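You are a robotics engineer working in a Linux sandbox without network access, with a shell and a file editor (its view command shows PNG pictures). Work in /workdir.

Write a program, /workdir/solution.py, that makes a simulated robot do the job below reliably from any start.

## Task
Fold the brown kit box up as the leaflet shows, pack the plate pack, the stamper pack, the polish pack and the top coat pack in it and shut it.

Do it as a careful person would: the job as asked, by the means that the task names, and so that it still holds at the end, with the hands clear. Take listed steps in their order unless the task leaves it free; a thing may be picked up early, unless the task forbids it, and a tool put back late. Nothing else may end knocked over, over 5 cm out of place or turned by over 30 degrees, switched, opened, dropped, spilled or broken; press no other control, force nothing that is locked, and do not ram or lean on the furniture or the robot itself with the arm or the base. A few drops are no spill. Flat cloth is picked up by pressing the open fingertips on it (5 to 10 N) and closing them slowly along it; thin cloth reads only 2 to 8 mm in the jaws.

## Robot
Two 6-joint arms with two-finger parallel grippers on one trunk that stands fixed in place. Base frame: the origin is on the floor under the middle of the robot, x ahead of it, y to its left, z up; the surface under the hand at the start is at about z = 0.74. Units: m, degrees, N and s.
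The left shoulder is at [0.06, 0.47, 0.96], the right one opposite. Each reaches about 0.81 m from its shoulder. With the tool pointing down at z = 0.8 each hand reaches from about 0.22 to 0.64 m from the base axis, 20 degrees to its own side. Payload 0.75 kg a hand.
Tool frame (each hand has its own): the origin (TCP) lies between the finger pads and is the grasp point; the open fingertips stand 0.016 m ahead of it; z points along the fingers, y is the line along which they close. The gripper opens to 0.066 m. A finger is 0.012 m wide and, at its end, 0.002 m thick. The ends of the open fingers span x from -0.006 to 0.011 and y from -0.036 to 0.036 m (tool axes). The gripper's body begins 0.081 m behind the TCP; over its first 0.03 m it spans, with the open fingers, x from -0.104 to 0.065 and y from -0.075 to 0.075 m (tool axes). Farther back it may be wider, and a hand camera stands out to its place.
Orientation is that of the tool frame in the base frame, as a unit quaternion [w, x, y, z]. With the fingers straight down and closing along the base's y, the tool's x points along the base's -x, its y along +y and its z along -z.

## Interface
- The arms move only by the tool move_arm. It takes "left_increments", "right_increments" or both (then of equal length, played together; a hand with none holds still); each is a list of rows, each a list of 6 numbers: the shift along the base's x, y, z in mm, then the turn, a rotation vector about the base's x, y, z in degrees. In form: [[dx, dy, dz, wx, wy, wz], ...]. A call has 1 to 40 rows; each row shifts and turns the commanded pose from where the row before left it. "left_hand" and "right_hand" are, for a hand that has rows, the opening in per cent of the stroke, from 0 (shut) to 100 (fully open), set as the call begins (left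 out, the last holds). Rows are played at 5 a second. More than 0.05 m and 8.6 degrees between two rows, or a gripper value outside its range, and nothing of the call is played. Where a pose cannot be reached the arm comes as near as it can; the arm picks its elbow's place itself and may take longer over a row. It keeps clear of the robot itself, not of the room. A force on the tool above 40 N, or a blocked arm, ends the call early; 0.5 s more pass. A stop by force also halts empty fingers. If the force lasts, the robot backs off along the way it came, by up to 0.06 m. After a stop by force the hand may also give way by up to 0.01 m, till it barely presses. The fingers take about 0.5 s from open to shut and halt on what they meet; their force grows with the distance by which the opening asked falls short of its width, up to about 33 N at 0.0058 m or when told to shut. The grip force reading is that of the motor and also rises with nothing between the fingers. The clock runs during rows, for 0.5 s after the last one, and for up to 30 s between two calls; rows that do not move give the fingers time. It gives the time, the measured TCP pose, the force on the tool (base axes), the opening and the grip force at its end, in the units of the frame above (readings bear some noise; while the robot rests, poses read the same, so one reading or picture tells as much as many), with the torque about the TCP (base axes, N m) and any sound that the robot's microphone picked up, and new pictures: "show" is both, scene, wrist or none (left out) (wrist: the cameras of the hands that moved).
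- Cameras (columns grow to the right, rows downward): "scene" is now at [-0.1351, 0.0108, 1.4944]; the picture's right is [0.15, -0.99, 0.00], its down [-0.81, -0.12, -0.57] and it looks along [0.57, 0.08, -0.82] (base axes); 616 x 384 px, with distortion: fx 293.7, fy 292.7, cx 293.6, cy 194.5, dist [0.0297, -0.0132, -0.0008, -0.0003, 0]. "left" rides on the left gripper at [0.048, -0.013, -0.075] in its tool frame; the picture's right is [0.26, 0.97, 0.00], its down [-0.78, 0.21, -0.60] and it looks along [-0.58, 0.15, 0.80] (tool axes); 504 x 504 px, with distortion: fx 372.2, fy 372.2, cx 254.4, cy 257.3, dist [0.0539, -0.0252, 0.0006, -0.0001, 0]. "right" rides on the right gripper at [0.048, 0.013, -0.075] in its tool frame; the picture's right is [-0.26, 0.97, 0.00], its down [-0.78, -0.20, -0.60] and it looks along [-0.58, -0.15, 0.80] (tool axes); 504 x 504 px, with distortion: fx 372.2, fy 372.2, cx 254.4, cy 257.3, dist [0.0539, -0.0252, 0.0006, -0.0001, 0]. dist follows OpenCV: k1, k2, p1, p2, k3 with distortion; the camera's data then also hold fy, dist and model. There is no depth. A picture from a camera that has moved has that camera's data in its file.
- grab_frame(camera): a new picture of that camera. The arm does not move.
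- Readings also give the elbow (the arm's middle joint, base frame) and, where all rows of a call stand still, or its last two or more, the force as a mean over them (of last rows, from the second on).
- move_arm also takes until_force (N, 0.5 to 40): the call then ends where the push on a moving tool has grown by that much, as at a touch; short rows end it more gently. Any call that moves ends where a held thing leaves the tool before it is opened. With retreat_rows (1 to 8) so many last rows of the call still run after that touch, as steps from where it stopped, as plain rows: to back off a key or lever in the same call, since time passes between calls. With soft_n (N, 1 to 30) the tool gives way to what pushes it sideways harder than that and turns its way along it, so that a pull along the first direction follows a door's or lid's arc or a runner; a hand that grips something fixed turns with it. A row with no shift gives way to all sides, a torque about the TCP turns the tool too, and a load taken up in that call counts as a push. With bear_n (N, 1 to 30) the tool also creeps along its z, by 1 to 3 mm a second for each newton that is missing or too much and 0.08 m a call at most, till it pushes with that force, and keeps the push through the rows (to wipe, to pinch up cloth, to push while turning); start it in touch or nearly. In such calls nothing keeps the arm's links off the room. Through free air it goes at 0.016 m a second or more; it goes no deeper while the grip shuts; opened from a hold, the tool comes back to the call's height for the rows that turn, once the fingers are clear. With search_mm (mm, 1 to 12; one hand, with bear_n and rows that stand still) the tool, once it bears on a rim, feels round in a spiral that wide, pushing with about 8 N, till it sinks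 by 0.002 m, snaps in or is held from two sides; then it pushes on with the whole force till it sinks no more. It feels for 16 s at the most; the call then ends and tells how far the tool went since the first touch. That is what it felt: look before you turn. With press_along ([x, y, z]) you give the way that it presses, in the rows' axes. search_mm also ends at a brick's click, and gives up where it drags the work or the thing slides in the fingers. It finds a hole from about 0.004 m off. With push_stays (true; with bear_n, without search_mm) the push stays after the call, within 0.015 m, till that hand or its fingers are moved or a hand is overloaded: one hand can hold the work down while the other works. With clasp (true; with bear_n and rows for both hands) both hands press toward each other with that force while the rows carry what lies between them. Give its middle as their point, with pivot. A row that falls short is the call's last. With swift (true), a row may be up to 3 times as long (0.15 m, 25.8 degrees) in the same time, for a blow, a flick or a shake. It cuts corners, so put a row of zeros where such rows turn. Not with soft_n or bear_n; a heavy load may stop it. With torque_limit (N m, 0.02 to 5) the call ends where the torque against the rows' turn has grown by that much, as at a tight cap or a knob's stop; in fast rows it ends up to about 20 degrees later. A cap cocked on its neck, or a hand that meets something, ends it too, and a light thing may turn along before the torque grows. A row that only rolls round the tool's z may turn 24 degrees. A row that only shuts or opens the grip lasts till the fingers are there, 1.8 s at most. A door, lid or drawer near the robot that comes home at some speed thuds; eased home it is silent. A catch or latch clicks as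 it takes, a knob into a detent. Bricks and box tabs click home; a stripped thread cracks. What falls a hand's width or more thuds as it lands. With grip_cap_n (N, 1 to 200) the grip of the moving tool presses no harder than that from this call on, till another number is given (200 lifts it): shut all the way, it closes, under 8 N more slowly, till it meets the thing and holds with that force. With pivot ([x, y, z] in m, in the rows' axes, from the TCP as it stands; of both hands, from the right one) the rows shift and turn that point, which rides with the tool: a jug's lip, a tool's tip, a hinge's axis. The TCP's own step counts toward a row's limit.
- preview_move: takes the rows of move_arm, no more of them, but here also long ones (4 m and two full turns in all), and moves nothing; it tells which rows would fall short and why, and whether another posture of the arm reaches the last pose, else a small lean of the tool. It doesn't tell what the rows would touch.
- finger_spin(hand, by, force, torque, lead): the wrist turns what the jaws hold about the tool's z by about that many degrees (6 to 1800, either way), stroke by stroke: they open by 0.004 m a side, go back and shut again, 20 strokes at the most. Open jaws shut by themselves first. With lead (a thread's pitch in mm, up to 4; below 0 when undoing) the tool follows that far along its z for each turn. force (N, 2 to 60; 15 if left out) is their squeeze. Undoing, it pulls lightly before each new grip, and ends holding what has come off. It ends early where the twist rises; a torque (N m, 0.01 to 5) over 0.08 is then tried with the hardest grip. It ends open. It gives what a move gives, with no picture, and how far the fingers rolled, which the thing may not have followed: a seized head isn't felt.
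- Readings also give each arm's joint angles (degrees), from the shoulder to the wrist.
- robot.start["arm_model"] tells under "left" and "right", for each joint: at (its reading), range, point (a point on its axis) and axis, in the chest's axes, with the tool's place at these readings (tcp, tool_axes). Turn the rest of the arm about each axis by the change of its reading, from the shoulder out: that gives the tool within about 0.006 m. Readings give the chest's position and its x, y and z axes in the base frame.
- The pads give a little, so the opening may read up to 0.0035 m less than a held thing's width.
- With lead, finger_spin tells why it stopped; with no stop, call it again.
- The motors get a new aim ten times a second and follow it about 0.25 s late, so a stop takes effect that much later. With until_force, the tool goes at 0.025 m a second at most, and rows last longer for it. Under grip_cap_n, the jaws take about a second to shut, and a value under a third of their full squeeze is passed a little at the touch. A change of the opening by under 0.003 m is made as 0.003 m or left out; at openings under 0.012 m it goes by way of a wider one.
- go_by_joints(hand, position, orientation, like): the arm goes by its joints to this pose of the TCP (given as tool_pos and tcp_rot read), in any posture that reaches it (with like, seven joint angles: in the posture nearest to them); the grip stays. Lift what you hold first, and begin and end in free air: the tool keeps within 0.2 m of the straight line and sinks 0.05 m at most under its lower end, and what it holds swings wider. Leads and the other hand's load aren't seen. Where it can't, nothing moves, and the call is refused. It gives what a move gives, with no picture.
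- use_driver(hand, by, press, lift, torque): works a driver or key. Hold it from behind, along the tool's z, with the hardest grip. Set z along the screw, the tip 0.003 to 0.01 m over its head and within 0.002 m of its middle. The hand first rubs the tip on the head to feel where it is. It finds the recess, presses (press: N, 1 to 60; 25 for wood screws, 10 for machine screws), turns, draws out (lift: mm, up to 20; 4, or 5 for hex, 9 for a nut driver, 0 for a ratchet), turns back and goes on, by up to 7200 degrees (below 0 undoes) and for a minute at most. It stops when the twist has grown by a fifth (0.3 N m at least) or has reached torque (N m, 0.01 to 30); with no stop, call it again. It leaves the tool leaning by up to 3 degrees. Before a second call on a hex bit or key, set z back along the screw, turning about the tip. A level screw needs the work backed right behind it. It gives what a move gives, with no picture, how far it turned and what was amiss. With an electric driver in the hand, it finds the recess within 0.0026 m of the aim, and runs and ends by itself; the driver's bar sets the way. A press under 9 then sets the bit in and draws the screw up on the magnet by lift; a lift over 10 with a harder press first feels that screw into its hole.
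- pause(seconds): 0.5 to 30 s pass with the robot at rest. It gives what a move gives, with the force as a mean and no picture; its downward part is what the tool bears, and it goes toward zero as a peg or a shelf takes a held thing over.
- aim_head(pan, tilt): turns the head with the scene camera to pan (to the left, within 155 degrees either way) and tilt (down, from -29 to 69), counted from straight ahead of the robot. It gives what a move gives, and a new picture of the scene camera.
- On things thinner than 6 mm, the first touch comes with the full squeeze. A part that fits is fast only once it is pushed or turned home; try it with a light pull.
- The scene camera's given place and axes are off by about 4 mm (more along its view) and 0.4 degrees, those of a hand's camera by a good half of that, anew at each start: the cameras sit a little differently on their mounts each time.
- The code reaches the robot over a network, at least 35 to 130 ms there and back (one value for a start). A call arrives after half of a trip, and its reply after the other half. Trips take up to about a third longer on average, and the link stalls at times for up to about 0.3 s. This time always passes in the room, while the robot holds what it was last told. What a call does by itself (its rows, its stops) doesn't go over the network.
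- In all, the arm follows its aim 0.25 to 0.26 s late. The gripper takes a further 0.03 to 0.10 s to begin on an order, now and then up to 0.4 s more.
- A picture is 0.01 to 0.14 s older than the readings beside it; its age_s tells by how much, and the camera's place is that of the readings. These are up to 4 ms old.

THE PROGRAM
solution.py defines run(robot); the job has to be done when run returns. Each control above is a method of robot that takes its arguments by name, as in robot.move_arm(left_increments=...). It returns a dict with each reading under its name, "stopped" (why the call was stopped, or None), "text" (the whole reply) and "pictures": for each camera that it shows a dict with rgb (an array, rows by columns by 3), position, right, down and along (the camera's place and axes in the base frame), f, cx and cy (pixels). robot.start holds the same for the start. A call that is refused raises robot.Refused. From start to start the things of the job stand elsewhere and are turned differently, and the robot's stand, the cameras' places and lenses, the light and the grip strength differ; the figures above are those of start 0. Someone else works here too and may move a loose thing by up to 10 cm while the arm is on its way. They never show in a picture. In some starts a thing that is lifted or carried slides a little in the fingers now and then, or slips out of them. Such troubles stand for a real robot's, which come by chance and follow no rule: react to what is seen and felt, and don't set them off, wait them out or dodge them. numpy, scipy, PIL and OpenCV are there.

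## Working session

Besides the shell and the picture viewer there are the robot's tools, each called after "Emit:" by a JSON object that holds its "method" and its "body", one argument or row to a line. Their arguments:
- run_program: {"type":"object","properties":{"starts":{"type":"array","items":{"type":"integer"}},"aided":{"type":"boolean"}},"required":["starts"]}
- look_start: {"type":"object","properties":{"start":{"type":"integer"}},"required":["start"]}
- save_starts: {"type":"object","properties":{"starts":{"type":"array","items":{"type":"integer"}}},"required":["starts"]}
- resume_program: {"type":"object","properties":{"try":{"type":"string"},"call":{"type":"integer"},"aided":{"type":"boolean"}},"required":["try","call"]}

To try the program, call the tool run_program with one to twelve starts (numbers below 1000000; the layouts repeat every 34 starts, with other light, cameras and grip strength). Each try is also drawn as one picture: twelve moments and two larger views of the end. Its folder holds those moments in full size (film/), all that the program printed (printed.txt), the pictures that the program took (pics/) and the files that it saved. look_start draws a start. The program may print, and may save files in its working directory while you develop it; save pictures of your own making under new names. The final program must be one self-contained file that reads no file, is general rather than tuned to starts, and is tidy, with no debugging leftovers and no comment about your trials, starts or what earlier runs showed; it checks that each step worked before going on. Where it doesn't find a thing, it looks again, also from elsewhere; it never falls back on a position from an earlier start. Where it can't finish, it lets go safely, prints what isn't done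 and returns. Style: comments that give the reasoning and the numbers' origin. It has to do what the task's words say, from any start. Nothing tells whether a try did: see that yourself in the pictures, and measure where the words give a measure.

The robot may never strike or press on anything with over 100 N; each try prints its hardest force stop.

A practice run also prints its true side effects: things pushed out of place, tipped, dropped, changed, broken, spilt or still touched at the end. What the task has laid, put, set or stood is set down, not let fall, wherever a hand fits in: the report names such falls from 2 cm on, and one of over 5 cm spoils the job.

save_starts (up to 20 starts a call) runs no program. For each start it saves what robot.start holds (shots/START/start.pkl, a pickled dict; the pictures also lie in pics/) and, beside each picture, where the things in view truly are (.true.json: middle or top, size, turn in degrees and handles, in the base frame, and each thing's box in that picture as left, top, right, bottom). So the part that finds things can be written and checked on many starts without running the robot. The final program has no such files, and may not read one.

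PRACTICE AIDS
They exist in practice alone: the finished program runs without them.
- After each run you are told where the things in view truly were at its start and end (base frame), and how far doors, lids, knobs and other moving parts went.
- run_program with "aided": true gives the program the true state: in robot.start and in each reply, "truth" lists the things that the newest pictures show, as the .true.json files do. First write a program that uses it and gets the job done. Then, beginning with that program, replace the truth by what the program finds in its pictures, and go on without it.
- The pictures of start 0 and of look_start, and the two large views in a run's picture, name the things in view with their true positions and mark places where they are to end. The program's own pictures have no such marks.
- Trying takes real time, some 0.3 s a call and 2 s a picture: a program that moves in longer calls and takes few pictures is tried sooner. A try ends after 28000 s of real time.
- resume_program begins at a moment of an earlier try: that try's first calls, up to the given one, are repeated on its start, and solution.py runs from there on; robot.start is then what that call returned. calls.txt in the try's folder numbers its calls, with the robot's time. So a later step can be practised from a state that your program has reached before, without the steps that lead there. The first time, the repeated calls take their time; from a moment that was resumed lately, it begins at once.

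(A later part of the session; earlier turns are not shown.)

```bash
cd /workdir && cat src/7pack.py src/8truth.py src/9a.py
```

```text
# ---------------------------------------------------------------- packing and shutting
GRIP = 9        # N on a pack, which is a light carton
ASIDE = 0.54    # m to the side, past the reach of the flat blank and of the fingers at its ends
# Each pack's place in the box: mm ahead of its middle, mm to the robot's left, and its turn.
# This leaves room for the fingers between the packs, and for wings and flap along the walls.
BERTHS = {'plate': (0, -32, 0), 'stamper': (-46, 38, 90), 'polish': (46, 38, 90), 'top coat': (0, 38, 90)}


class Job(Folding):
    def spot_pack(self, name, hand=None):
        """The pack's x, y and yaw if a camera has the whole of it in view, else None."""
        camera = hand.name if hand else 'scene'
        found = find_pack(self.survey.view(camera, self.rig.picture(camera))[0], self.white, name)
        note_pack(self, camera, name, found)  #D
        return found[0] if found and found[1] < (2.5 if hand else 3.5) else None

    def locate(self, name):
        """Look for a pack from the head, then with each hand's camera over its half of the table."""
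        where = self.spot_pack(name)
        for hand in (self.F, self.L):
            if where is None:
                for x, y in ((0.36, 0.1), (0.3, 0.28), (0.5, 0.28), (0.5, 0.5), (0.3, 0.5)):
                    self.rig.swing({hand: (np.array([x, y * hand.side, 0.96]), turn(V * rad(20)) @ DOWN)}, rest=2)
                    where = self.spot_pack(name, hand)
                    if where is not None:
                        break
                self.park(hand)
        if where is None:
            raise Stuck('the %s pack is not in sight' % name)
        return where

    def over(self, hand, where, height, back=0):
        """The fingertips so many mm over a pack's place and back toward the camera's side, closing across the pack."""
        place, lengthwise = np.r_[where[:2], TABLE + height / 1000], turn(Z * where[2]) @ U
        away = (place - shoulder(hand.side)) * [1, 1, 0]
        lengthwise *= -np.sign(lengthwise @ away)
        place = place + lengthwise * back / 1000
        # Pointing straight down, the tool reaches 0.57 m from the shoulder; beyond that it has to lean.
        lean = np.arcsin(np.clip((norm((place - shoulder(hand.side))[:2]) - 0.565) / 0.216, 0, 0.7))
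        return place, frame(leaning(unit(away), deg(lean)), lengthwise)

    def pick(self, hand, name, where):
        """Shut the fingers on a pack and give its place; None if it is no longer there."""
        rig, (_, width, height) = self.rig, PACKS[name][0]
        self.use(hand)
        self.approach(hand, self.over(hand, where, 110, 70), STROKE)
        where = self.spot_pack(name, hand)
        if where is None:
            return None
        # A last look from close by, in case somebody has moved it meanwhile.
        self.approach(hand, self.over(hand, where, 65, 25), STROKE, height=65)
        closer = self.spot_pack(name, hand)
        if closer is None or norm(closer[:2] - where[:2]) > 0.015:
            return None
        closer[2] = where[2]
        rig.settle(hand, self.over(hand, closer, height + 12), opening={hand: min(STROKE, width / 1000 + 0.024)})
        rig.move({hand: [self.over(hand, closer, height - 14)]}, speed=0.05, free=False)
        rig.play({hand: [hand.goal]}, free=False, opening={hand: 0}, rest=7, grip_cap_n=GRIP)
        return closer

    def carry(self, name, where, goal, clearance):
        """Move a pack, its underside so many mm over the table. The caller looks whether it has arrived."""
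        rig, (_, width, height) = self.rig, PACKS[name][0]
        hand = rig.hands['left' if where[1] > 0 else 'right']

        def holds():
            if abs(hand.gap * 1000 - width) > 4: print('    gap', name, round(hand.gap * 1000, 1))  #D
            return abs(hand.gap * 1000 - width) < 7

        def bring(place):
            rig.settle(hand, self.over(hand, place, height - 14 + clearance), speed=0.12, spin=50)
            if place is goal and self.box_has_moved():
                raise Stuck('the box has been moved')
            if holds():
                # It may have slid down in the fingers, so the last 9 mm are felt for.
                self.feel_down(hand, self.over(hand, place, height - 14), np.arange(-9, 7, 3))

        where = self.pick(hand, name, where)
        if where is not None:
            try:
                if holds():
                    self.lift(hand, height=height - 14 + clearance)
                    bring(goal)
            except Stuck:
                bring(where)
                raise
            finally:
                rig.play({hand: [hand.goal]}, free=False, opening={hand: min(STROKE, max(hand.gap, width / 1000) + 0.008)},
                         rest=2, grip_cap_n=200)
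        self.park(hand)

    def clear_table(self):
        """Set the packs aside by the table's ends, since the box needs the room, and some lie on it."""
        for _ in range(12):
            places = {name: self.locate(name) for name in PACKS}
            inmost = {name: np.abs(pack_corners(name, *where)[:, 1]).min() for name, where in places.items()}
            name = min(inmost, key=inmost.get)
            if inmost[name] > ASIDE - 0.06:
                self.find_box()
                return
            where = places.pop(name)
            spots = [np.array([x, np.sign(where[1]) * ASIDE, 0]) for x in np.arange(max(0.33, self.edge + 0.09), 0.6, 0.02)]
            self.carry(name, where, max(spots, key=lambda spot: min(
                0.14, *(norm((spot - other)[:2]) for other in places.values()))), 38)
        raise Stuck('the %s pack could not be set aside' % name)

    def pack(self, name):
        box, (u, y, yaw) = self.box, BERTHS[name]
        for _ in range(6):
            self.find_box()
            where = self.locate(name)
            # The wings hang 87 mm from the middle, and the flap's edge swings in to about 82.
            if np.abs(box.local(pack_corners(name, *where))[:, :2]).max() < 81:
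                peek(self, 'packed %s %s' % (name, true_pack(self, name)))  #D
                return
            self.carry(name, where, np.r_[box.world((u, y * box.mirror, 0))[:2], box.yaw + rad(yaw)], 72)
        raise Stuck('the %s pack would not go in' % name)

    def pack_all(self):
        """The tray goes to the middle, where both hands reach into it pointing down."""
        if norm([self.box.x - max(0.36, self.edge + 0.085), self.box.y, 0.1 * self.box.yaw]) > 0.02:
            self.hold_floor((max(0.36, self.edge + 0.085), 0.0))
            self.park(self.F, self.L)
        for name in PACKS:
            self.pack(name)

    def swing_lid_over(self):
        """Raise the lid and fold it forward, till one finger stands behind the back wall and the other on the lid."""
        F, L, rig = self.F, self.L, self.rig
        behind = self.edge_poses((0, 96), -V, U, 0, -U)
        self.hold_wall()
        self.raise_lid(182)
        rig.move({L: [self.on_lid(*step) for step in ((60, 5, 163, 68), (75, 8, 164, 68), (88, 12, 165, 68),
                                                      (90, 22, 165, 68), (90, 32, 165, 68), (90, 32, 20, 66))]},
                 speed=0.08, free=False)
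        peek(self, 'up')  #D
        rig.move({L: [behind(0, 52, 66), behind(0, 34, 65), behind(0, 31, 52), behind(0, 28, 47)]}, speed=0.04, free=False)
        peek(self, 'corner')  #D

    def tuck_flap(self):
        """One finger takes the lid down by its end, the other bends the flap in past the front wall."""
        F, L, box, rig = self.F, self.L, self.box, self.rig
        at = self.edge_poses((0, 0), V, U, 0, -U)

        def go(v, z, lean, gap, force=0.0, down=0.0):
            """By the upper fingertip's place. Both arms give by some mm, which the push makes up for."""
            middle = np.array([v, z]) - gap / 2 * np.array([np.cos(rad(lean)), np.sin(rad(lean))])
            rig.move({F: [at(*middle, lean)], L: [L.pose(L.goal)]}, speed=0.04, free=False, opening={F: (gap - 2) / 1000},
                     push={F: box.axes @ V * force - down * Z, L: box.axes @ V * -0.7 * force})
            peek(self, 'at %d %d' % (v, z))  #D

        rig.move({F: [(box.world((0, -100, 66)), F.pose(F.goal)[1]), (box.world((0, -150, 80)), F.pose(F.goal)[1])]},
                 speed=0.06, free=False)
        self.pins.clear()
        self.use(F)
        self.approach(F, at(-82, 160, 12), 0.06, height=160)
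        peek(self, 'above')  #D
        save(self, 'above')  #D
        go(-51, 112, 12, 62)
        go(-55, 113, 19, 40, 0.3)
        go(-42, 100, 28, 40, 1.5)
        go(-45, 79, 30, 40, 1.5)
        go(-45, 79, 8, 40, 0.5)
        go(-45, 76, 5, 66)
        go(-45, 53, 5, 66, down=4)
        rig.wait(CREEP_TIME)
        rig.move({F: [at(-78, 70, 5)], L: [(L.pose(L.goal)[0] + box.axes @ V * 0.015 + 0.01 * Z, L.pose(L.goal)[1])]},
                 speed=0.04, free=False)
        peek(self, 'let go')  #D
        self.park(F, L)

    def shut(self):
        box = self.box
        self.swing_lid_over()
        self.tuck_flap()
        box.angle.update(back=89.0, lid=90.0, flap=88.0)
        self.rig.wait(3)
        self.look_from_end(self.F, skip=carried_by('lid'))
        angle = self.measure('lid', np.arange(30, 96, 2), self.F)
        self.park(self.F)
        self.rig.wait(10); peek(self, 'later')  #D

    def attempt(self, step):
        """After a mishap the hands go clear, the box is looked for anew and the step begins again."""
        for left in (0,):
            try:
                return step()
            except Stuck as trouble:
                print('STUCK', trouble); peek(self, 'stuck'); self.rig.picture('left'); self.rig.picture('right')  #D
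                self.let_go()
                if not left and 'been moved' not in str(trouble):
                    raise
                self.find_box(turns=90)
                return step()



import pickle, builtins, time
np.set_printoptions(precision=1,suppress=True,linewidth=200)
def print(*a): builtins.print(*a,file=open("out.txt","a"))
TRUE={}
def log_reply(rig,r):
    pickle.dump([(n,h.q,h.order,h.goal,h.heading,h.push,r[n+'_contact_force'],r[n+'_wrist_torque'],h.hanging(h.q)-h.sag) for n,h in rig.hands.items()],open('joints.pkl','ab'))
    builtins.print(rig.calls,round(r['clock'],1),*[f"{n[0]} {(h.pose()[0]*1000).round(1)} g{((h.pose(h.goal)[0]-h.pose()[0])*1000).round(1)} p{h.push.round(1)} f{felt(h).round(1)} F{r[n+'_contact_force']} gap{h.gap*1000:.1f} {r[n+'_finger_force']}" for n,h in rig.hands.items()],file=open('trace.txt','a'))
    for l in r['text'].split('\n'):
        if l and not l.startswith(('clock','left_','right_','chest','head pan','stops so far','left joints allow','right joints allow')): print('   ',rig.calls,l[:160])
    log_truth(r)
def log_truth(r):
    if r.get('truth'): TRUE.update({t['name'].replace('brown kit box ',''):t for t in r['truth']}); TRUE['seen']={t['name'].replace('brown kit box ','') for t in r['truth']}
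def tname(box,n):
    a,b=('right','left') if box.mirror>0 else ('left','right')
    return {'front':'front wall','top':'wall top','inner':'inner wall','back':'back wall','flap':'lid flap'}.get(n,n.replace('far',a).replace('near',b).replace('wing','lid wing'))
def true_angle(box,n): return TRUE.get(tname(box,n),{}).get('now',0)
def short(n): return ''.join(w[0] for w in n.split()) if ' ' in n else n
def log_fit(s,camera,fit):
    if fit.count<30 or fit.strain>4.5: print('   ',s.rig.calls,'fit',camera,fit.count,round(fit.share,2),'strain',round(fit.strain,1))
LAST={}
def note(job,tag):
    box=job.box; b=TRUE.get('brown kit box'); o=''
    if b: o=f"{b['centre'][0]*1000:.0f} {b['centre'][1]*1000:.0f} {(b['yaw']+90)%180-90:.0f}"+(f" t{b['tilt']}" if b['tilt'] else '')
    print(job.rig.calls,*([f"{job.rig.reply['clock']:.0f}s"] if 'SAVE' in tag else []),tag,' '.join(f"{short(n)}={a:.0f}"+(f"/{true_angle(box,n):.0f}" if b and abs(a-true_angle(box,n))>.5 else '')+('' if tname(box,n) in TRUE.get('seen',()) or not b else '?') for n,a in box.angle.items() if max(abs(a-LAST.get(n,(0,0))[0]),abs(true_angle(box,n)-LAST.get(n,(0,0))[1]))>(.7 if n=='front' else 1.5) and not LAST.update({n:(a,true_angle(box,n))})),*([] if LAST.get('o')==(o:=f'| {box.x*1000:.0f} {box.y*1000:.0f} {deg(box.yaw):.0f} / '+o) else [o])); LAST['o']=o
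def save(job,tag):
    job.rig.picture('scene'); job.rig.wait(.5); note(job,'SAVE '+tag); r=job.rig.robot; rep=job.rig.reply; job.rig.robot=job.rig.reply=None
    def plain(o):
        if isinstance(o,Hand): return ('H',o.name)
        return o
    d=dict(job={k:v for k,v in job.__dict__.items() if k not in('rig','box','survey','F','L')},box=job.box.__dict__,calls=job.rig.calls,hands={n:h.__dict__ for n,h in job.rig.hands.items()},survey={k:v for k,v in job.survey.__dict__.items() if k not in('rig','box')},true=TRUE)
    pickle.dump(d,open(tag+'.pkl','wb')); job.rig.robot,job.rig.reply=r,rep
def load(robot,blob):
    import base64,zlib
    d=pickle.loads(zlib.decompress(base64.b64decode(blob))); job=Job.__new__(Job); job.__dict__.update(d['job']); TRUE.update(d['true'])
    job.rig=Rig(robot); job.rig.reply=robot.start; job.rig.calls=d['calls']; job.box=Box(0,0,0,1); job.box.__dict__.update(d['box'])
    for n,h in d['hands'].items(): job.rig.hands[n].__dict__.update(h)
    job.survey=Survey(job.rig,job.box); job.survey.__dict__.update(d['survey'])
    job.F,job.L=(job.rig.hands[n] for n in (('left','right') if job.box.mirror<0 else ('right','left')))
    return job

PRY=[]
def note_pry(job,hand,at,inward,end=False):
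    t=(hand.pose()[0]-at(0,0,8)[0])*1000@job.box.axes
    PRY.append(f'{t@inward:.1f},{t[2]:.1f}')
    if end: builtins.print(job.rig.calls,'pry',' '.join(PRY[:-1] or PRY),file=open('pry.txt','a')); PRY.clear()
def tag(t): pass

def felt(h):
    J=jacobian(h.side,h.q+h.offset,h.spot)[3:,3:5].T
    return np.linalg.lstsq(J,(STIFFNESS*(h.order+h.hanging(h.q)-h.q))[3:5],rcond=None)[0]
def peek(job,t):
    if job.box: job.rig.picture('scene'); note(job,t)
def true_pack(job,name):
    t=TRUE.get(name+' pack'); b=TRUE.get('brown kit box')
    if not t: return ''
    return f"{(np.array(t['centre'])-b['centre'])*1000} yaw {t['yaw']:.0f} t{t['tilt']}"
def note_pack(job,camera,name,found):
    t=TRUE.get(name+' pack')
    if found is None: print('   ',job.rig.calls,camera,name,'none')
    elif found[1]>(2.8 if camera=='scene' else 1): print('   ',job.rig.calls,camera,name,found[0][:2]*1000,round(deg(found[0][2])),'mis %.1f'%found[1],*([np.r_[(found[0][:2]-t['centre'][:2])*1000,(deg(found[0][2])-t['yaw']+90)%180-90]] if t else []))
def dump(job,name,view):
    v=copy.copy(view); v.rgb=v.rgb.astype(np.uint8); v.level=v.warmth=None
    pickle.dump((name,v.__dict__,job.box.__dict__,{n:true_angle(job.box,n) for n in job.box.angle},job.white),open('dump.pkl','ab'))
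def run(robot):
    job = load(robot, BLOB) if 'BLOB' in globals() else Job(robot)  #D
    steps = [(job.find_blank, 'finding the box'), (job.clear_table, 'making room'), (job.straighten, 'squaring the box'),
             (job.far_side, 'the far side'), (job.near_side, 'the near side'), (job.front_ears, 'the front ears'),
             (job.front_wall, 'the front wall'), (job.back_ears, 'the back ears'), (job.back_wall, 'the back wall'),
             (job.near_wing, 'the near wing'), (job.far_wing, 'the far wing'), (job.flap, 'the flap'),
             (job.pack_all, 'packing'), (job.shut, 'shutting the box')]
    for number, (step, _) in enumerate(steps):
        if number < getattr(job, 'done', 0): continue  #D
        try:
            job.attempt(step)
            job.done = number + 1; save(job, step.__name__)  #D
        except Stuck as trouble:
            print('Stopped, since %s. Not done: %s.' % (trouble, ', '.join(name for _, name in steps[number:])))
            return
```

```bash
cd /workdir && grep -E '^(357|358|359|360|361|362) ' runs/064_start0/trace.txt | cut -c1-260; echo; grep -E '^(417|418|419|420|421) ' runs/064_start11/trace.txt | cut -c1-260; echo;  grep -E '^(388|389|390|391|392) ' runs/064_start2/trace.txt | cut -c1-260; echo; sed -n '/^508/,/^536/p' runs/064_start2/trace.txt | cut -c1-230; tail -4 runs/064_start2/trace.txt | cut -c1-230
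```

```text
357 503.0 l [413.9 -14.9 744.6] g[  7.6 -10.1  -1.8] p[  0.   0. -26.] f[ 2.6  1.2 -0.7] F[0.6, -1.0, 25.2] gap65.9 0.0 r [ 419.5 -259.2  762.1] g[1.7 1.1 0.5] p[0. 0. 0.] f[0.4 0.1 0. ] F[-1.6, -1.8, 9.8] gap65.6 0.1
358 509.0 l [414.1 -15.  744.6] g[ 7.4 -9.9 -1.8] p[  0.   0. -26.] f[ 2.3  1.2 -0.7] F[-1.8, -0.7, 24.3] gap65.9 0.0 r [ 419.3 -259.1  759.9] g[2.  1.  2.7] p[0. 0. 0.] f[-0.  -0.4 -0.3] F[0.3, 1.3, 3.6] gap1.6 13.5
359 513.0 l [414.4 -14.7 744.6] g[  7.  -10.3  -1.8] p[  0.   0. -26.] f[ 2.3  1.1 -0.6] F[-0.8, -1.2, 25.2] gap65.9 0.1 r [ 417.5 -207.5  810.4] g[2.2 2.4 2.3] p[0. 0. 0.] f[ 0.1 -0.4  0.2] F[-9.9, -11.5, 1.8] gap1.3 12.8
361 515.0 l [414.5 -14.6 744.7] g[  7.  -10.3  -1.9] p[  0.   0. -26.] f[ 2.2  1.1 -0.6] F[-0.2, -0.7, 24.7] gap65.9 0.0 r [ 420.1 -239.8  792.8] g[0.6 0.  1.5] p[0. 0. 0.] f[0.2 0.7 0.1] F[9.6, 5.5, -5.0] gap1.3 12.1
362 516.8 l [414.5 -14.5 744.7] g[  7.  -10.4  -1.9] p[  0.   0. -26.] f[ 2.2  1.1 -0.6] F[-1.0, -0.5, 24.5] gap65.9 0.0 r [ 420.9 -241.2  793.2] g[-0.2  1.5  1.2] p[0. 0. 0.] f[-0.7 -0.   0. ] F[5.8, 3.4, -5.5] gap65.6 0.1

417 587.3 l [448.9 259.4 762.8] g[-0.6  0.8 -0.2] p[0. 0. 0.] f[-0.2 -0.1  0.1] F[2.2, -1.5, 3.8] gap65.9 0.1 r [426.1  29.3 745.2] g[-1.8  2.6 -1.6] p[  0.    0.  -23.5] f[ 1.  -4.1 -2.3] F[2.0, 6.6, 32.3] gap65.6 0.2
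418 592.9 l [446.7 260.2 759.9] g[ 1.7 -0.   2.7] p[0. 0. 0.] f[-0.2 -0.   0. ] F[-1.6, -0.4, 2.9] gap0.3 0.1 r [426.4  28.9 745.3] g[-2.1  3.  -1.7] p[  0.    0.  -23.5] f[ 1.  -4.1 -2.3] F[1.3, 5.9, 33.2] gap65.6 0.1
419 596.9 l [446.7 205.5 813.7] g[-1.4  1.7 -1. ] p[0. 0. 0.] f[ 0.4 -0.2 -0.1] F[-9.2, 8.6, 1.6] gap0.3 0.1 r [426.6  28.7 745.3] g[-2.3  3.3 -1.8] p[  0.    0.  -23.5] f[ 0.9 -4.1 -2.2] F[0.3, 6.2, 32.8] gap65.6 0.1
421 599.0 l [447.9 243.2 794.4] g[-0.6 -1.4 -0.1] p[0. 0. 0.] f[ 0.1 -0.4  0.1] F[9.6, -5.4, -4.4] gap0.3 0.1 r [426.7  28.6 745.3] g[-2.4  3.4 -1.7] p[  0.    0.  -23.5] f[ 0.9 -4.1 -2.2] F[-0.3, 4.8, 33.2] gap65.6 0.1

388 565.1 l [434.3 256.2 762.5] g[-0.4  1.1  0.1] p[0. 0. 0.] f[-1.6 -0.6  0.5] F[1.8, -1.1, 3.9] gap66.0 0.0 r [422.1  21.1 744.1] g[-2.8  7.6 -1.6] p[  0.    0.  -23.2] f[ 1.2 -3.6 -2.2] F[-6.2, -3.3, 29.9] gap65.8 0.0
389 570.7 l [432.1 257.8 759.9] g[ 1.7 -0.5  2.6] p[0. 0. 0.] f[-0.3 -0.   0. ] F[-2.8, -0.4, 3.1] gap2.0 5.5 r [422.2  21.1 744.1] g[-2.9  7.7 -1.6] p[  0.    0.  -23.2] f[ 1.5 -3.5 -2.2] F[-4.6, -2.7, 30.3] gap65.8 0.0
390 574.8 l [430.7 203.  811.6] g[1.8 1.3 1.1] p[0. 0. 0.] f[ 0.8 -0.1 -0. ] F[-9.0, 8.8, 0.2] gap0.8 33.3 r [422.6  21.  744.2] g[-3.3  7.7 -1.7] p[  0.    0.  -23.2] f[ 1.6 -3.4 -2.1] F[-3.2, -0.8, 30.1] gap66.0 0.1
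392 577.0 l [432.6 236.2 794.2] g[0.7 2.7 0.1] p[0. 0. 0.] f[ 0.2  0.1 -0. ] F[9.6, -6.9, -6.3] gap0.8 33.6 r [422.4  21.  744.1] g[-3.1  7.8 -1.6] p[  0.    0.  -23.2] f[ 1.7 -3.2 -2. ] F[-2.1, -0.2, 29.4] gap65.8 0.1

508 753.0 l [390.1 110.6 871.9] g[ 1.2  3.2 -1.9] p[0. 0. 0.] f[-0.2  0.  -0. ] F[0.1, -0.5, -5.6] gap65.8 0.0 r [340.7 -76.4 831.3] g[1.3 1.7 0.7] p[0. 0. 0.] f[-0.3 -0.1 -0. ] F[6.5, 7.6, -3.5] gap66.0 0.1
509 754.5 l [393.4  54.3 870.2] g[ 1.9  1.2 -0.2] p[0. 0. 0.] f[ 0.3  0.2 -0. ] F[-8.3, 11.3, -0.4] gap65.8 0.0 r [340.6 -76.4 831.5] g[1.4 1.7 0.5] p[0. 0. 0.] f[-0.3 -0.1 -0. ] F[6.5, 7.4, -2.5] gap66.0 0.1
510 756.1 l [393.3  56.5 752.9] g[ 2.  -1.1  2.1] p[0. 0. 0.] f[ 0.6 -0.4  0.1] F[1.3, -0.1, 3.4] gap65.8 0.0 r [340.5 -76.3 831.5] g[1.5 1.7 0.5] p[0. 0. 0.] f[-0.3 -0.1 -0. ] F[6.9, 6.9, -3.0] gap66.0 0.0
511 757.7 l [394.   56.1 754.4] g[ 1.3 -0.7  0.6] p[0. 0. 0.] f[ 0.3 -0.3  0.1] F[-0.3, 1.8, 3.3] gap65.8 0.1 r [340.3 -76.4 831.6] g[1.6 1.7 0.4] p[0. 0. 0.] f[-0.3 -0.1 -0. ] F[5.3, 6.4, -3.0] gap66.0 0.0
516 760.0 l [393.6  56.2 754. ] g[ 1.6 -0.8  1. ] p[0. 0. 0.] f[ 0.2 -0.3  0. ] F[-1.1, 1.6, 2.5] gap65.8 0.0 r [340.2 -76.4 831.9] g[1.8 1.7 0.1] p[0. 0. 0.] f[-0.3 -0.1 -0. ] F[5.5, 5.7, -3.0] gap66.0 0.0
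517 761.0 l [395.1  55.  766.7] g[0.1 0.4 0.3] p[0. 0. 0.] f[ 0.5 -0.8  0.2] F[0.3, 0.1, -5.2] gap65.8 0.1 r [340.2 -76.4 832. ] g[1.8 1.7 0. ] p[0. 0. 0.] f[-0.3 -0.1 -0. ] F[4.1, 4.9, -3.5] gap66.0 0.1
518 762.7 l [394.9  53.4 872. ] g[ 0.3  2.  -2. ] p[0. 0. 0.] f[-0.7  1.  -0.2] F[-0.3, -0.7, -6.3] gap65.8 0.0 r [339.9 -76.3 831.9] g[2.1 1.7 0.1] p[0. 0. 0.] f[-0.3 -0.1 -0. ] F[5.7, 4.5, -3.3] gap66.0 0.2
519 767.5 l [268.7 517.9 991.3] g[ 1.3  2.1 -1.3] p[0. 0. 0.] f[ 0.6  0.1 -0. ] F[7.4, 0.0, 2.4] gap65.8 0.0 r [339.7 -76.4 832.4] g[ 2.3  1.8 -0.4] p[0. 0. 0.] f[-0.3 -0.1 -0. ] F[4.8, 3.7, -2.0] gap66.0 0.0
520 769.0 l [268.5 517.8 991.1] g[ 1.5  2.2 -1.1] p[0. 0. 0.] f[ 0.2  0.1 -0. ] F[5.7, 0.8, 2.1] gap65.8 0.0 r [338.5 -75.6 832.9] g[ 3.5  1.  -0.9] p[0. 0. 0.] f[ 0.  -0.2 -0. ] F[-1.2, -0.8, -2.6] gap66.0 0.0
521 770.1 l [268.4 517.8 991. ] g[ 1.6  2.2 -1. ] p[0. 0. 0.] f[ 0.3  0.1 -0. ] F[6.1, 0.2, 2.0] gap65.8 0.1 r [341.1 -71.8 845.2] g[ 0.9 -2.9 -1.2] p[0. 0. 0.] f[-0.2 -0.6 -0.1] F[0.0, 0.1, -5.4] gap66.0 0.0
522 771.1 l [268.2 517.7 991. ] g[ 1.8  2.3 -1. ] p[0. 0. 0.] f[ 0.4  0.1 -0. ] F[5.9, 1.0, 1.7] gap65.8 0.1 r [340.9 -71.7 871.1] g[ 1.  -3.  -1.1] p[0. 0. 0.] f[-0.  -0.5 -0.1] F[-0.2, 0.3, -6.3] gap66.0 0.1
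523 775.0 l [267.8 517.8 990.7] g[ 2.2  2.2 -0.7] p[0. 0. 0.] f[ 0.4  0.1 -0. ] F[3.6, 0.4, 1.2] gap65.8 0.0 r [ 270.1 -518.8  991. ] g[-0.1 -1.2 -1. ] p[0. 0. 0.] f[ 0.3 -0.2 -0. ] F[6.9, 0.3, 3.4] gap66.0 0.1
525 780.9 l [395.6  58.2 867.5] g[-1.4 -1.4  2.5] p[0. 0. 0.] f[ 0.7 -1.   0.2] F[-8.1, 9.3, -0.8] gap65.8 0.1 r [ 269.2 -518.5  990.7] g[ 0.7 -1.  -0.7] p[0. 0. 0.] f[ 0.2 -0.1 -0. ] F[5.8, -0.2, 1.2] gap66.0 0.0
526 782.5 l [394.7  59.6 753.2] g[-0.5 -2.7  1.8] p[0. 0. 0.] f[-0.3 -0.   0. ] F[0.8, -0.9, 3.8] gap65.8 0.1 r [ 269.  -518.5  990.6] g[ 0.9 -1.1 -0.5] p[0. 0. 0.] f[ 0.1 -0.1 -0. ] F[6.5, 1.1, 0.6] gap66.0 0.0
527 784.1 l [393.7  59.4 753.1] g[ 0.5 -2.6  1.9] p[0. 0. 0.] f[ 0.2 -0.2  0. ] F[-1.0, 1.6, 3.4] gap65.8 0.0 r [ 269.  -518.5  990.5] g[ 1.  -1.1 -0.5] p[0. 0. 0.] f[ 0.1 -0.1 -0. ] F[5.0, -0.3, 1.5] gap66.0 0.0
528 785.8 l [393.3  58.6 753.3] g[ 0.9 -1.8  1.7] p[0. 0. 0.] f[ 0.3  0.2 -0. ] F[-1.7, 2.7, 3.4] gap65.8 0.0 r [ 268.8 -518.6  990.4] g[ 1.1 -1.  -0.4] p[0. 0. 0.] f[ 0.2 -0.1 -0. ] F[4.6, 0.1, 1.2] gap66.0 0.2
530 787.7 l [395.2  57.3 741.9] g[-1.  -0.5 -2.6] p[0. 0. 0.] f[ 0.1  0.1 -0. ] F[-3.5, 4.6, 7.2] gap65.5 0.0 r [ 268.7 -518.6  990.3] g[ 1.2 -1.  -0.3] p[0. 0. 0.] f[ 0.2 -0.1 -0. ] F[4.3, 1.3, 0.5] gap66.0 0.1
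531 789.0 l [395.4  57.4 741.7] g[-1.2 -0.6 -1.7] p[-0. -0. -8.] f[ 0.   1.  -0.2] F[-0.7, -0.6, 14.3] gap65.5 0.1 r [ 268.5 -518.6  990.2] g[ 1.4 -0.9 -0.2] p[0. 0. 0.] f[ 0.2 -0.1 -0. ] F[2.6, 1.0, 0.1] gap66.0 0.1
532 790.8 l [404.   53.6 742.1] g[-4.   1.4 -2.1] p[ 2.4 -0.8 -8. ] f[ 2.1 -1.1  0.2] F[-11.4, 7.5, 14.9] gap66.0 0.2 r [ 268.4 -518.6  990.1] g[ 1.5 -1.  -0.1] p[0. 0. 0.] f[ 0.2 -0.1 -0. ] F[2.4, -0.4, 0.2] gap66.0 0.1
533 791.6 l [403.9  53.6 741.8] g[-3.9  1.4 -1.8] p[-0. -0. -8.] f[ 0.4  0.4 -0.1] F[-6.6, 5.9, 11.9] gap65.8 0.3 r [ 268.4 -518.6  990. ] g[ 1.6 -1.  -0. ] p[0. 0. 0.] f[ 0.2 -0.1 -0. ] F[3.6, 0.7, 1.1] gap66.0 0.1
535 793.4 l [404.1  54.  741.7] g[-4.   1.3 -1.8] p[ -0.  -0. -12.] f[ 0.4  0.6 -0.1] F[-5.6, 4.9, 14.1] gap65.8 0.4 r [ 268.3 -518.4  990. ] g[ 1.6 -0.9 -0. ] p[0. 0. 0.] f[ 0.2 -0.1 -0. ] F[3.8, 0.6, -0.7] gap66.0 0.1
536 794.7 l [404.1  53.9 741.9] g[-3.9  1.4 -1.9] p[ -0.  -0. -26.] f[ 0.2  2.4 -0.4] F[-0.1, -2.6, 25.8] gap65.5 0.0 r [ 268.2 -518.4  990.1] g[ 1.8 -0.9 -0.1] p[0. 0. 0.] f[ 0.2 -0.1 -0. ] F[3.3, 0.8, -0.3] gap66.0 0.0
710 1005.3 l [406.5  56.7 741.7] g[-4.9 -1.9 -1.7] p[  0.1  -2.  -26. ] f[ 1.1 -0.4  0.1] F[0.4, 2.7, 28.3] gap65.8 0.1 r [ 427.9 -351.6  760. ] g[-1.4  2.5 -1.3] p[-0.2  3.2  0. ] f[-1.1  2.7  0.6] F[6.1, -8.8, -4.6] gap66.0 0.4
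712 1008.3 l [406.4  56.6 741.7] g[-4.8 -1.9 -1.7] p[  0.1  -2.  -26. ] f[ 1.2 -0.3  0.1] F[1.3, 1.9, 29.2] gap65.8 0.1 r [ 432.7 -318.6  807.6] g[-7.3 -7.6 -5.6] p[-0.1  1.6  0. ] f[-0.5  0.8  0.9] F[-7.1, 1.7, 3.4] gap66.0 0.1
713 1009.1 l [406.5  56.6 741.8] g[-4.9 -1.9 -1.8] p[  0.   0. -26.] f[ 1.1  1.6 -0.3] F[2.1, -4.2, 28.2] gap65.8 0.1 r [ 432.9 -318.7  807.6] g[-7.5 -7.5 -5.7] p[-0.1  1.6  0. ] f[-0.5  0.8  0.9] F[-7.2, 0.7, 4.3] gap66.0 0.1
714 1012.2 l [406.4  56.7 741.8] g[-4.8 -1.9 -1.8] p[  0.   0. -26.] f[ 1.2  1.2 -0.2] F[-3.8, 1.6, 27.4] gap65.5 0.0 r [ 420.8 -223.   894.5] g[-0.4  0.8  0.4] p[0. 0. 0.] f[-0.1  0.2  0.4] F[-1.2, -1.3, -6.4] gap66.0 0.0
```

```bash
cd /workdir && head -52 runs/064_start16/out.txt | cut -c1-150; head -30 runs/064_start7/out.txt | cut -c1-150; head -28 runs/064_start2/out.txt | cut -c1-150
```

```text
19 36s SAVE find_blank  | 399 98 -5 / 387 99 -5
    32 right plate [ 613.3 -369.7] 116 mis 1.5 [ 4.3 -6.7 -0.5]
146 184s SAVE clear_table  | 400 98 -5 / 387 99 -5
    landed right -4.4
164 found 0.66  | 380 101 -2 / 367 102 -2
169 found 0.66  | 374 99 -1 / 360 101 -1
174 222s SAVE straighten 
200 held fs=0/145 ffe=0/-14 fbe=0/-14 | 374 97 -1 / 360 99 -1
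206 measured far side fs=90/86 ffe=0 fbe=0 | 379 94 -2 / 360 99 -1
211 284s SAVE far_side fs=82/86? | 379 94 -2 / 358 95 -1
265 held fs=82/80 ns=0/145 nfe=0/-17 nbe=0/-17 | 446 106 -3 / 433 109 -2
271 measured near side ns=82/86 nfe=0/-5 nbe=0/-5 | 445 111 -2 / 433 109 -2
276 374s SAVE near_side  | 445 111 -2 / 432 110 -2
301 held ffe=0/155 | 424 102 -1 / 409 102 0
307 ear ffe 90/92 dip 0.13 fs=82/85 ffe=90/92 | 424 102 -1 / 409 101 0
313 held ns=82/80 nfe=0/150 | 424 102 -1 / 410 101 0
319 ear nfe 89/88 dip 0.20 ns=82/86 nfe=90/88 | 424 102 -1 / 410 101 -1
321 460s SAVE front_ears 
350 pried front=0/4 top=0/11 inner=0/10 | 423 102 -1 / 411 100 -1
352 under front=0/8 top=0/5 inner=0/4
354 buckled front=0/12 top=0/50 inner=0/15
357 held top=0/70 inner=0/13
360 measured top front=0/1 top=44/38 inner=0/3 | 425 100 -1 / 411 101 -1
362 506s SAVE creased top=52/38
366 lifted front=0/59 top=52/46 inner=0/5 | 425 100 -1 / 411 100 -1
369 dropped front=0/27 top=52/39 inner=0/3
372 raising front=0/65
374 raising front=0/80
375 measured front front=83/80 top=40/38
378 stop 0.1 front=83/91 nfe=90/92
388 to 55 f-0.5 front=83/88 top=40/50 inner=0/6 nfe=90/89
395 to 90 f-0.5 top=40/77 inner=0/12 fs=82/87 nfe=90/92
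399 to 130 f-0.5 top=40/99 inner=0/26 fs=82/90 ffe=90 ns=82/90 nfe=90
    401 stopped in row 2 (left hand): the held thing left the tool; the commanded pose is now the measured one
405 to 160 f-1.1 front=83/90 top=40/101 inner=0/59 | 425 100 -1 / 411 101 -1
    409 heard: click, click
410 wiped 5.8 5.7 [-90.9  12.4] front=83/90 top=40/88 inner=0/92 | 425 100 -1 / 410 101 -1
416 569s SAVE front_wall front=90 top=90/88 inner=90/92 fs=90 ns=90 | 425 100 -1 / 410 100 -1
450 held fbe=0/159 | 395 23 3 / 384 21 4
456 ear fbe 95/94 dip 0.07 fbe=90/94
462 held nbe=0/158? | 395 23 3 / 383 21 4
468 ear nbe 92/94 dip 0.17 nbe=90/94
472 672s SAVE back_ears 
483 found 0.67  | 407 17 3 / 392 17 3
487 found 0.67  | 401 23 2 / 387 22 2
515 pried lid=0/4 | 396 18 1 / 386 25 2
    519 fit scene 473 0.73 strain 4.8
519 measured back lid=0 | 400 23 2 / 386 25 2
541 pried  | 397 23 2 / 386 26 3
545 measured back  | 399 24 2 / 386 26 3
569 pried lid=0/2 flap=0/9 | 398 24 2 / 386 27 3
573 measured back back=2/0 lid=0 flap=0/12 | 400 25 2 / 386 27 3
19 36s SAVE find_blank  | 356 99 -10 / 353 97 -10
114 147s SAVE clear_table  | 358 99 -10 / 353 98 -10
    landed right 7.6
136 179s SAVE straighten  | 374 104 -2 / 366 102 -2
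162 held fs=0/146 ffe=0/-17 fbe=0/-17 | 372 102 -2 / 365 100 -2
168 measured far side fs=89/86 ffe=0/-4 fbe=0/-4 | 376 100 -2 / 365 100 -2
173 242s SAVE far_side fs=82/86? | 376 100 -2 / 364 96 -2
216 held ns=0/143 nfe=0/-10 nbe=0/-10 | 441 96 -6 / 433 97 -4
222 measured near side ns=109/84 nfe=0 nbe=0 | 440 99 -4 / 432 97 -4
227 321s SAVE near_side ns=82/84?
258 held fs=82/80 ffe=0/151 | 423 98 -4 / 416 92 -3
264 ear ffe 92/90 dip 0.29 fs=82 ffe=90 | 423 98 -4 / 416 92 -2
270 held ns=82 nfe=0/154 | 423 98 -4 / 417 92 -3
276 ear nfe 92/91 dip 0.21 ns=82/85 nfe=90/91 | 423 98 -4 / 417 91 -3
278 414s SAVE front_ears 
317 pried front=0/4 top=0/9 inner=0/9 | 423 99 -2 / 416 92 -3
319 under front=0/8 top=0/5 inner=0/5
321 buckled front=0/13 top=0/45 inner=0/15
324 held front=0/14 top=0/69 inner=0/11
327 measured top front=0/1 top=43/38 inner=0/1 | 424 97 -3 / 416 92 -3
329 470s SAVE creased top=52/38
333 lifted front=0/56 top=52/49 inner=0/4 | 424 97 -3 / 416 91 -3
336 dropped front=0/26 top=52/38 inner=0/1
339 raising front=0/62
341 raising front=0/76 | 424 97 -3 / 417 91 -3
342 measured front front=80/76 top=40/38
345 stop -0.3 front=80/88
353 to 55 f0.1 front=80/86 top=40/51 inner=0/5 | 424 97 -3 / 417 90 -3
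359 to 90 f-1.0 top=40/77 inner=0/11 fs=82/87 ffe=90/95 ns=82/87
365 to 130 f-1.0 front=80/88 top=40/96 inner=0/33 fs=82/91 ffe=90/91 ns=82/90
19 37s SAVE find_blank  | 491 24 -18 / 480 26 -18
    60 right plate [ 427.9 -351.3] 167 mis 1.3 [ 9.9 -3.3  0. ]
    66 stopped in row 2 (right hand): the held thing left the tool; the commanded pose is now the measured one
    gap plate 0.0
    89 right plate [ 426.7 -355.5] 167 mis 1.2 [ 9.7 -3.5 -0.4]
172 221s SAVE clear_table  | 491 17 -18 / 480 19 -18
189 found 0.58  | 413 93 -4 / 402 95 -4
194 found 0.56  | 390 98 -1 / 380 100 -1
199 263s SAVE straighten 
229 held fs=0/145 ffe=0/-14 fbe=0/-14 ns=0/-4 | 389 96 -1 / 379 97 -1
235 measured far side fs=89/86 ffe=0 fbe=0 | 392 93 -1 / 379 97 -1
240 332s SAVE far_side fs=82/86? ns=0/-2? | 392 93 -1 / 376 93 -1
291 held ns=0/140 nfe=0/-6 nbe=0/-6 | 476 96 -6 / 465 102 -4
297 measured near side ns=116/83 nfe=0/-1 nbe=0/-1 | 479 98 -4 / 465 102 -4
302 424s SAVE near_side ns=82/83?
331 held fs=82/80 ffe=0/153 | 430 97 -2 / 416 96 -1
337 ear ffe 89/91 dip 0.09 fs=82/84 ffe=90/91 | 430 97 -2 / 416 95 -1
343 held ns=82/77 nfe=0/146 | 430 97 -2 / 416 94 -1
349 ear nfe 89/87 dip 0.07 ns=82/83 nfe=90/87
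351 519s SAVE front_ears 
375 pried front=0/4 top=0/6 inner=0/6 | 429 94 -1 / 416 93 -1
377 under front=0/8
379 buckled front=0/12 top=0/50 inner=0/16
382 held top=0/72 inner=0/13 | 429 94 -1 / 417 93 -2
385 measured top front=0/1 top=44/40 inner=0/4 | 430 93 -1 / 417 93 -2
387 563s SAVE creased top=52/40
391 lifted front=0/59 top=52/46 | 430 93 -1 / 417 92 -2
394 dropped front=0/28 top=52/40
```

```bash
cd /workdir && cp -r src old/src064 && cat dry.py | head -120; cat t5.py
```

```text
"""Kinematic dry run: reach and clearances.  from dry import *; job=make(edge,mirror); ...; report()"""
import pickle,sys
from scipy.spatial import cKDTree
exec(''.join(open('/workdir/src/'+f).read() for f in ('1kin.py','2mot.py','3box.py','4see.py','5hand.py','6fold.py','7pack.py')))
np.set_printoptions(precision=3,suppress=True,linewidth=200)
def note(*a): pass
def save(*a): pass
TRUE={}
def peek(*a): pass
def note_pry(*a): pass
def note_pack(*a): pass
def dump(*a): pass
def log_reply(*a): pass
def true_angle(*a): return 0
def blk(x,y,z,s=12):
    g=np.stack(np.meshgrid(*[np.linspace(a,b,max(2,int((b-a)/s)+1)) for a,b in (x,y,z)]),-1).reshape(-1,3); return g
BODY=np.vstack([blk((-45,25),(-78,78),(-108,-75)),blk((-104,-45),(-40,40),(-140,-80)),blk((40,65),(-28,28),(-95,-60)),blk((-30,30),(-30,30),(-210,-108),20)])
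def fingers(g):
    o=[]
    for d in np.arange(0,92,5.):
        k=min(d,66)/66
        for s in(1,-1):
            for x in np.linspace(-2.5-32*k,7.5+17*k,4):
                for y in (g/2+.07*d,g/2+2+.42*min(d,70)): o.append((x,s*y,16-d))
    return np.array(o)
def cloud(h,q,g):
    p,R,pts,_=chain(h.side,q); f=fingers(g*1000)
    arm=np.vstack([np.linspace(pts[0],pts[2],12),np.linspace(pts[2],pts[3],12)])
    return p+f/1000@R.T, p+BODY/1000@R.T, arm
LOG={}; WH={}; TAG=['']
def low(k,v):
    d=LOG.setdefault(TAG[0],{})
    if v<d.get(k,1e9):
        f=sys._getframe(); w=[]
        while f:
            if f.f_code.co_filename=='<string>' and f.f_code.co_name not in('play','move','swing','settle','<listcomp>'): w.append(f.f_code.co_name)
            f=f.f_back
        WH[TAG[0],k]='/'.join(w[:2])
    d[k]=min(d.get(k,1e9),v)
def tag(t): TAG[0]=t
def check(job):
    c={h:cloud(h,h.q,h.gap) for h in job.rig.hands.values()}; a,b=c.values()
    A,B=np.vstack(a[:2]),np.vstack(b[:2]); tA,tB=cKDTree(A),cKDTree(B)
    low('hands',1000*min(tA.query(B)[0].min(),tA.query(b[2])[0].min()-.033,tB.query(a[2])[0].min()-.033,cKDTree(a[2]).query(b[2])[0].min()-.066))
    for h,(f,body,arm) in c.items():
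        n='F' if h is job.F else 'L'; P=np.vstack([f,body])
        low('table',1000*(min(body[:,2].min(),arm[:,2].min()-.033)-TABLE))
        d=np.maximum(P[:,0]-.15,P[:,2]-.89); low('deck',1000*d.min())
        s=(np.abs(P[:,1]-.1)<.35)&(P[:,2]<TABLE+.22)
        if s.any(): low('leaflet',1000*(job.edge+.42+.25*(P[s,2]-TABLE)-P[s,0]).min())
        low('J'+n,deg(min((h.q-LOWEST).min(),(HIGHEST-h.q).min())))
        Q=job.box.local(P)
        for name,ang in job.box.angle.items():
            m,sh=job.box.placing(name)
            if abs(m[2,2])>.99 and sh[2]<5 or name in job.moving: continue
            q=(Q-sh)@m; e=np.maximum((q[:,:2]@HULLS[name][:,:2].T+HULLS[name][:,2]).max(1),0); dd=np.hypot(e,q[:,2]).min()
            if dd<12: low(n+':'+name,dd)
class Dry(Job):
    moving=()
    def look(s,*a,**k): return True
    def find_box(s,*a,**k): pass
    def slide(s,*a):
        m=s.moving; s.moving=list(PANELS); Job.slide(s,*a); s.moving=m
    def measure_ear(s,*a): return 90
    def feel_down(s,hand,pose,d): s.rig.move({hand:[pose]}); return True
    def box_has_moved(s): return False
    def pry(s,hand,at,inward,force,width,top): s.rig.move({hand:[at(-5,0,6),at(0,0,11),at(width-np.sqrt(width**2-top**2),top,20)]})
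    def land(s,hand,pose,height,*a,**k): s.rig.move({hand:[(np.r_[pose[0][:2],TABLE+height/1000],pose[1])]}); return height
    def measure(s,name,angles,*a,**k): s.box.angle[name]=s.box.angle[name] if 'ear' in name.split() else {'top':52,'back':80}.get(name,85); return s.box.angle[name]
class DryRig(Rig):
    def play(s,tracks,push=None,opening=None,**k):
        for h,g in (opening or {}).items(): h.gap=g
        for i in range(len(next(iter(tracks.values())))):
            for h,t in tracks.items():
                if np.abs(t[i]-h.q).max()>rad(25): print('JUMP',TAG[0],h.name,deg(t[i]-h.q))
                h.q=h.goal=h.order=t[i]; h.push=np.array((push or {}).get(h,np.zeros(3)),float)
            check(s.job)
    clicks=property(lambda s:2,lambda s,v:0)
    def wait(s,t): pass
    def picture(s,c): return None
class R0: start=pickle.load(open('/workdir/shots/15/start.pkl','rb'))
def make(edge=.25,mirror=-1,x=.42,y=.1,**angles):
    j=Dry.__new__(Dry); j.pins={}; j.rig=DryRig(R0); j.rig.job=j; j.rig.reply=R0.start; j.edge=edge; j.box=Box(x,y*-mirror,0,mirror); j.survey=Survey(j.rig,j.box)
    j.F,j.L=(j.rig.hands[n] for n in (('left','right') if mirror<0 else ('right','left')))
    for h in j.rig.hands.values(): h.sag=h.sag*0; h.felt=(lambda h=h: h.push)
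    j.rest={'side':82,'ear':75}; j.box.angle.update({k.replace('_',' '):v for k,v in angles.items()}); j.park(j.F,j.L); LOG.clear(); return j
def report():
    lim={'hands':40,'table':20,'deck':25,'leaflet':40,'JF':4,'JL':4}
    print(' | '.join(t+': '+o for t,d in LOG.items() if (o:=' '.join(f'{k}={v:.0f}({WH[t,k]})' for k,v in d.items() if v<lim.get(k,99)))))
    LOG.clear()
from dry import *
for edge in (.19,.32):
  for mirror in (-1,):
    job=make(edge,mirror,.42,.05)
    try:
        for n in 'straighten far_side near_side front_ears front_wall back_ears back_wall near_wing far_wing flap'.split():
            tag(n); getattr(job,n)()
        tag('mid'); job.hold_floor((max(0.36, job.edge + 0.085), 0.0)); job.park(job.F,job.L)
        tag('sweep')
        job.spot_pack=lambda *a:None
        try: job.locate('plate')
        except Stuck as e: print(e) if 'sight' not in str(e) else 0
        tag('shut'); job.shut()
    except Stuck as e: print(TAG,e)
    report()
```

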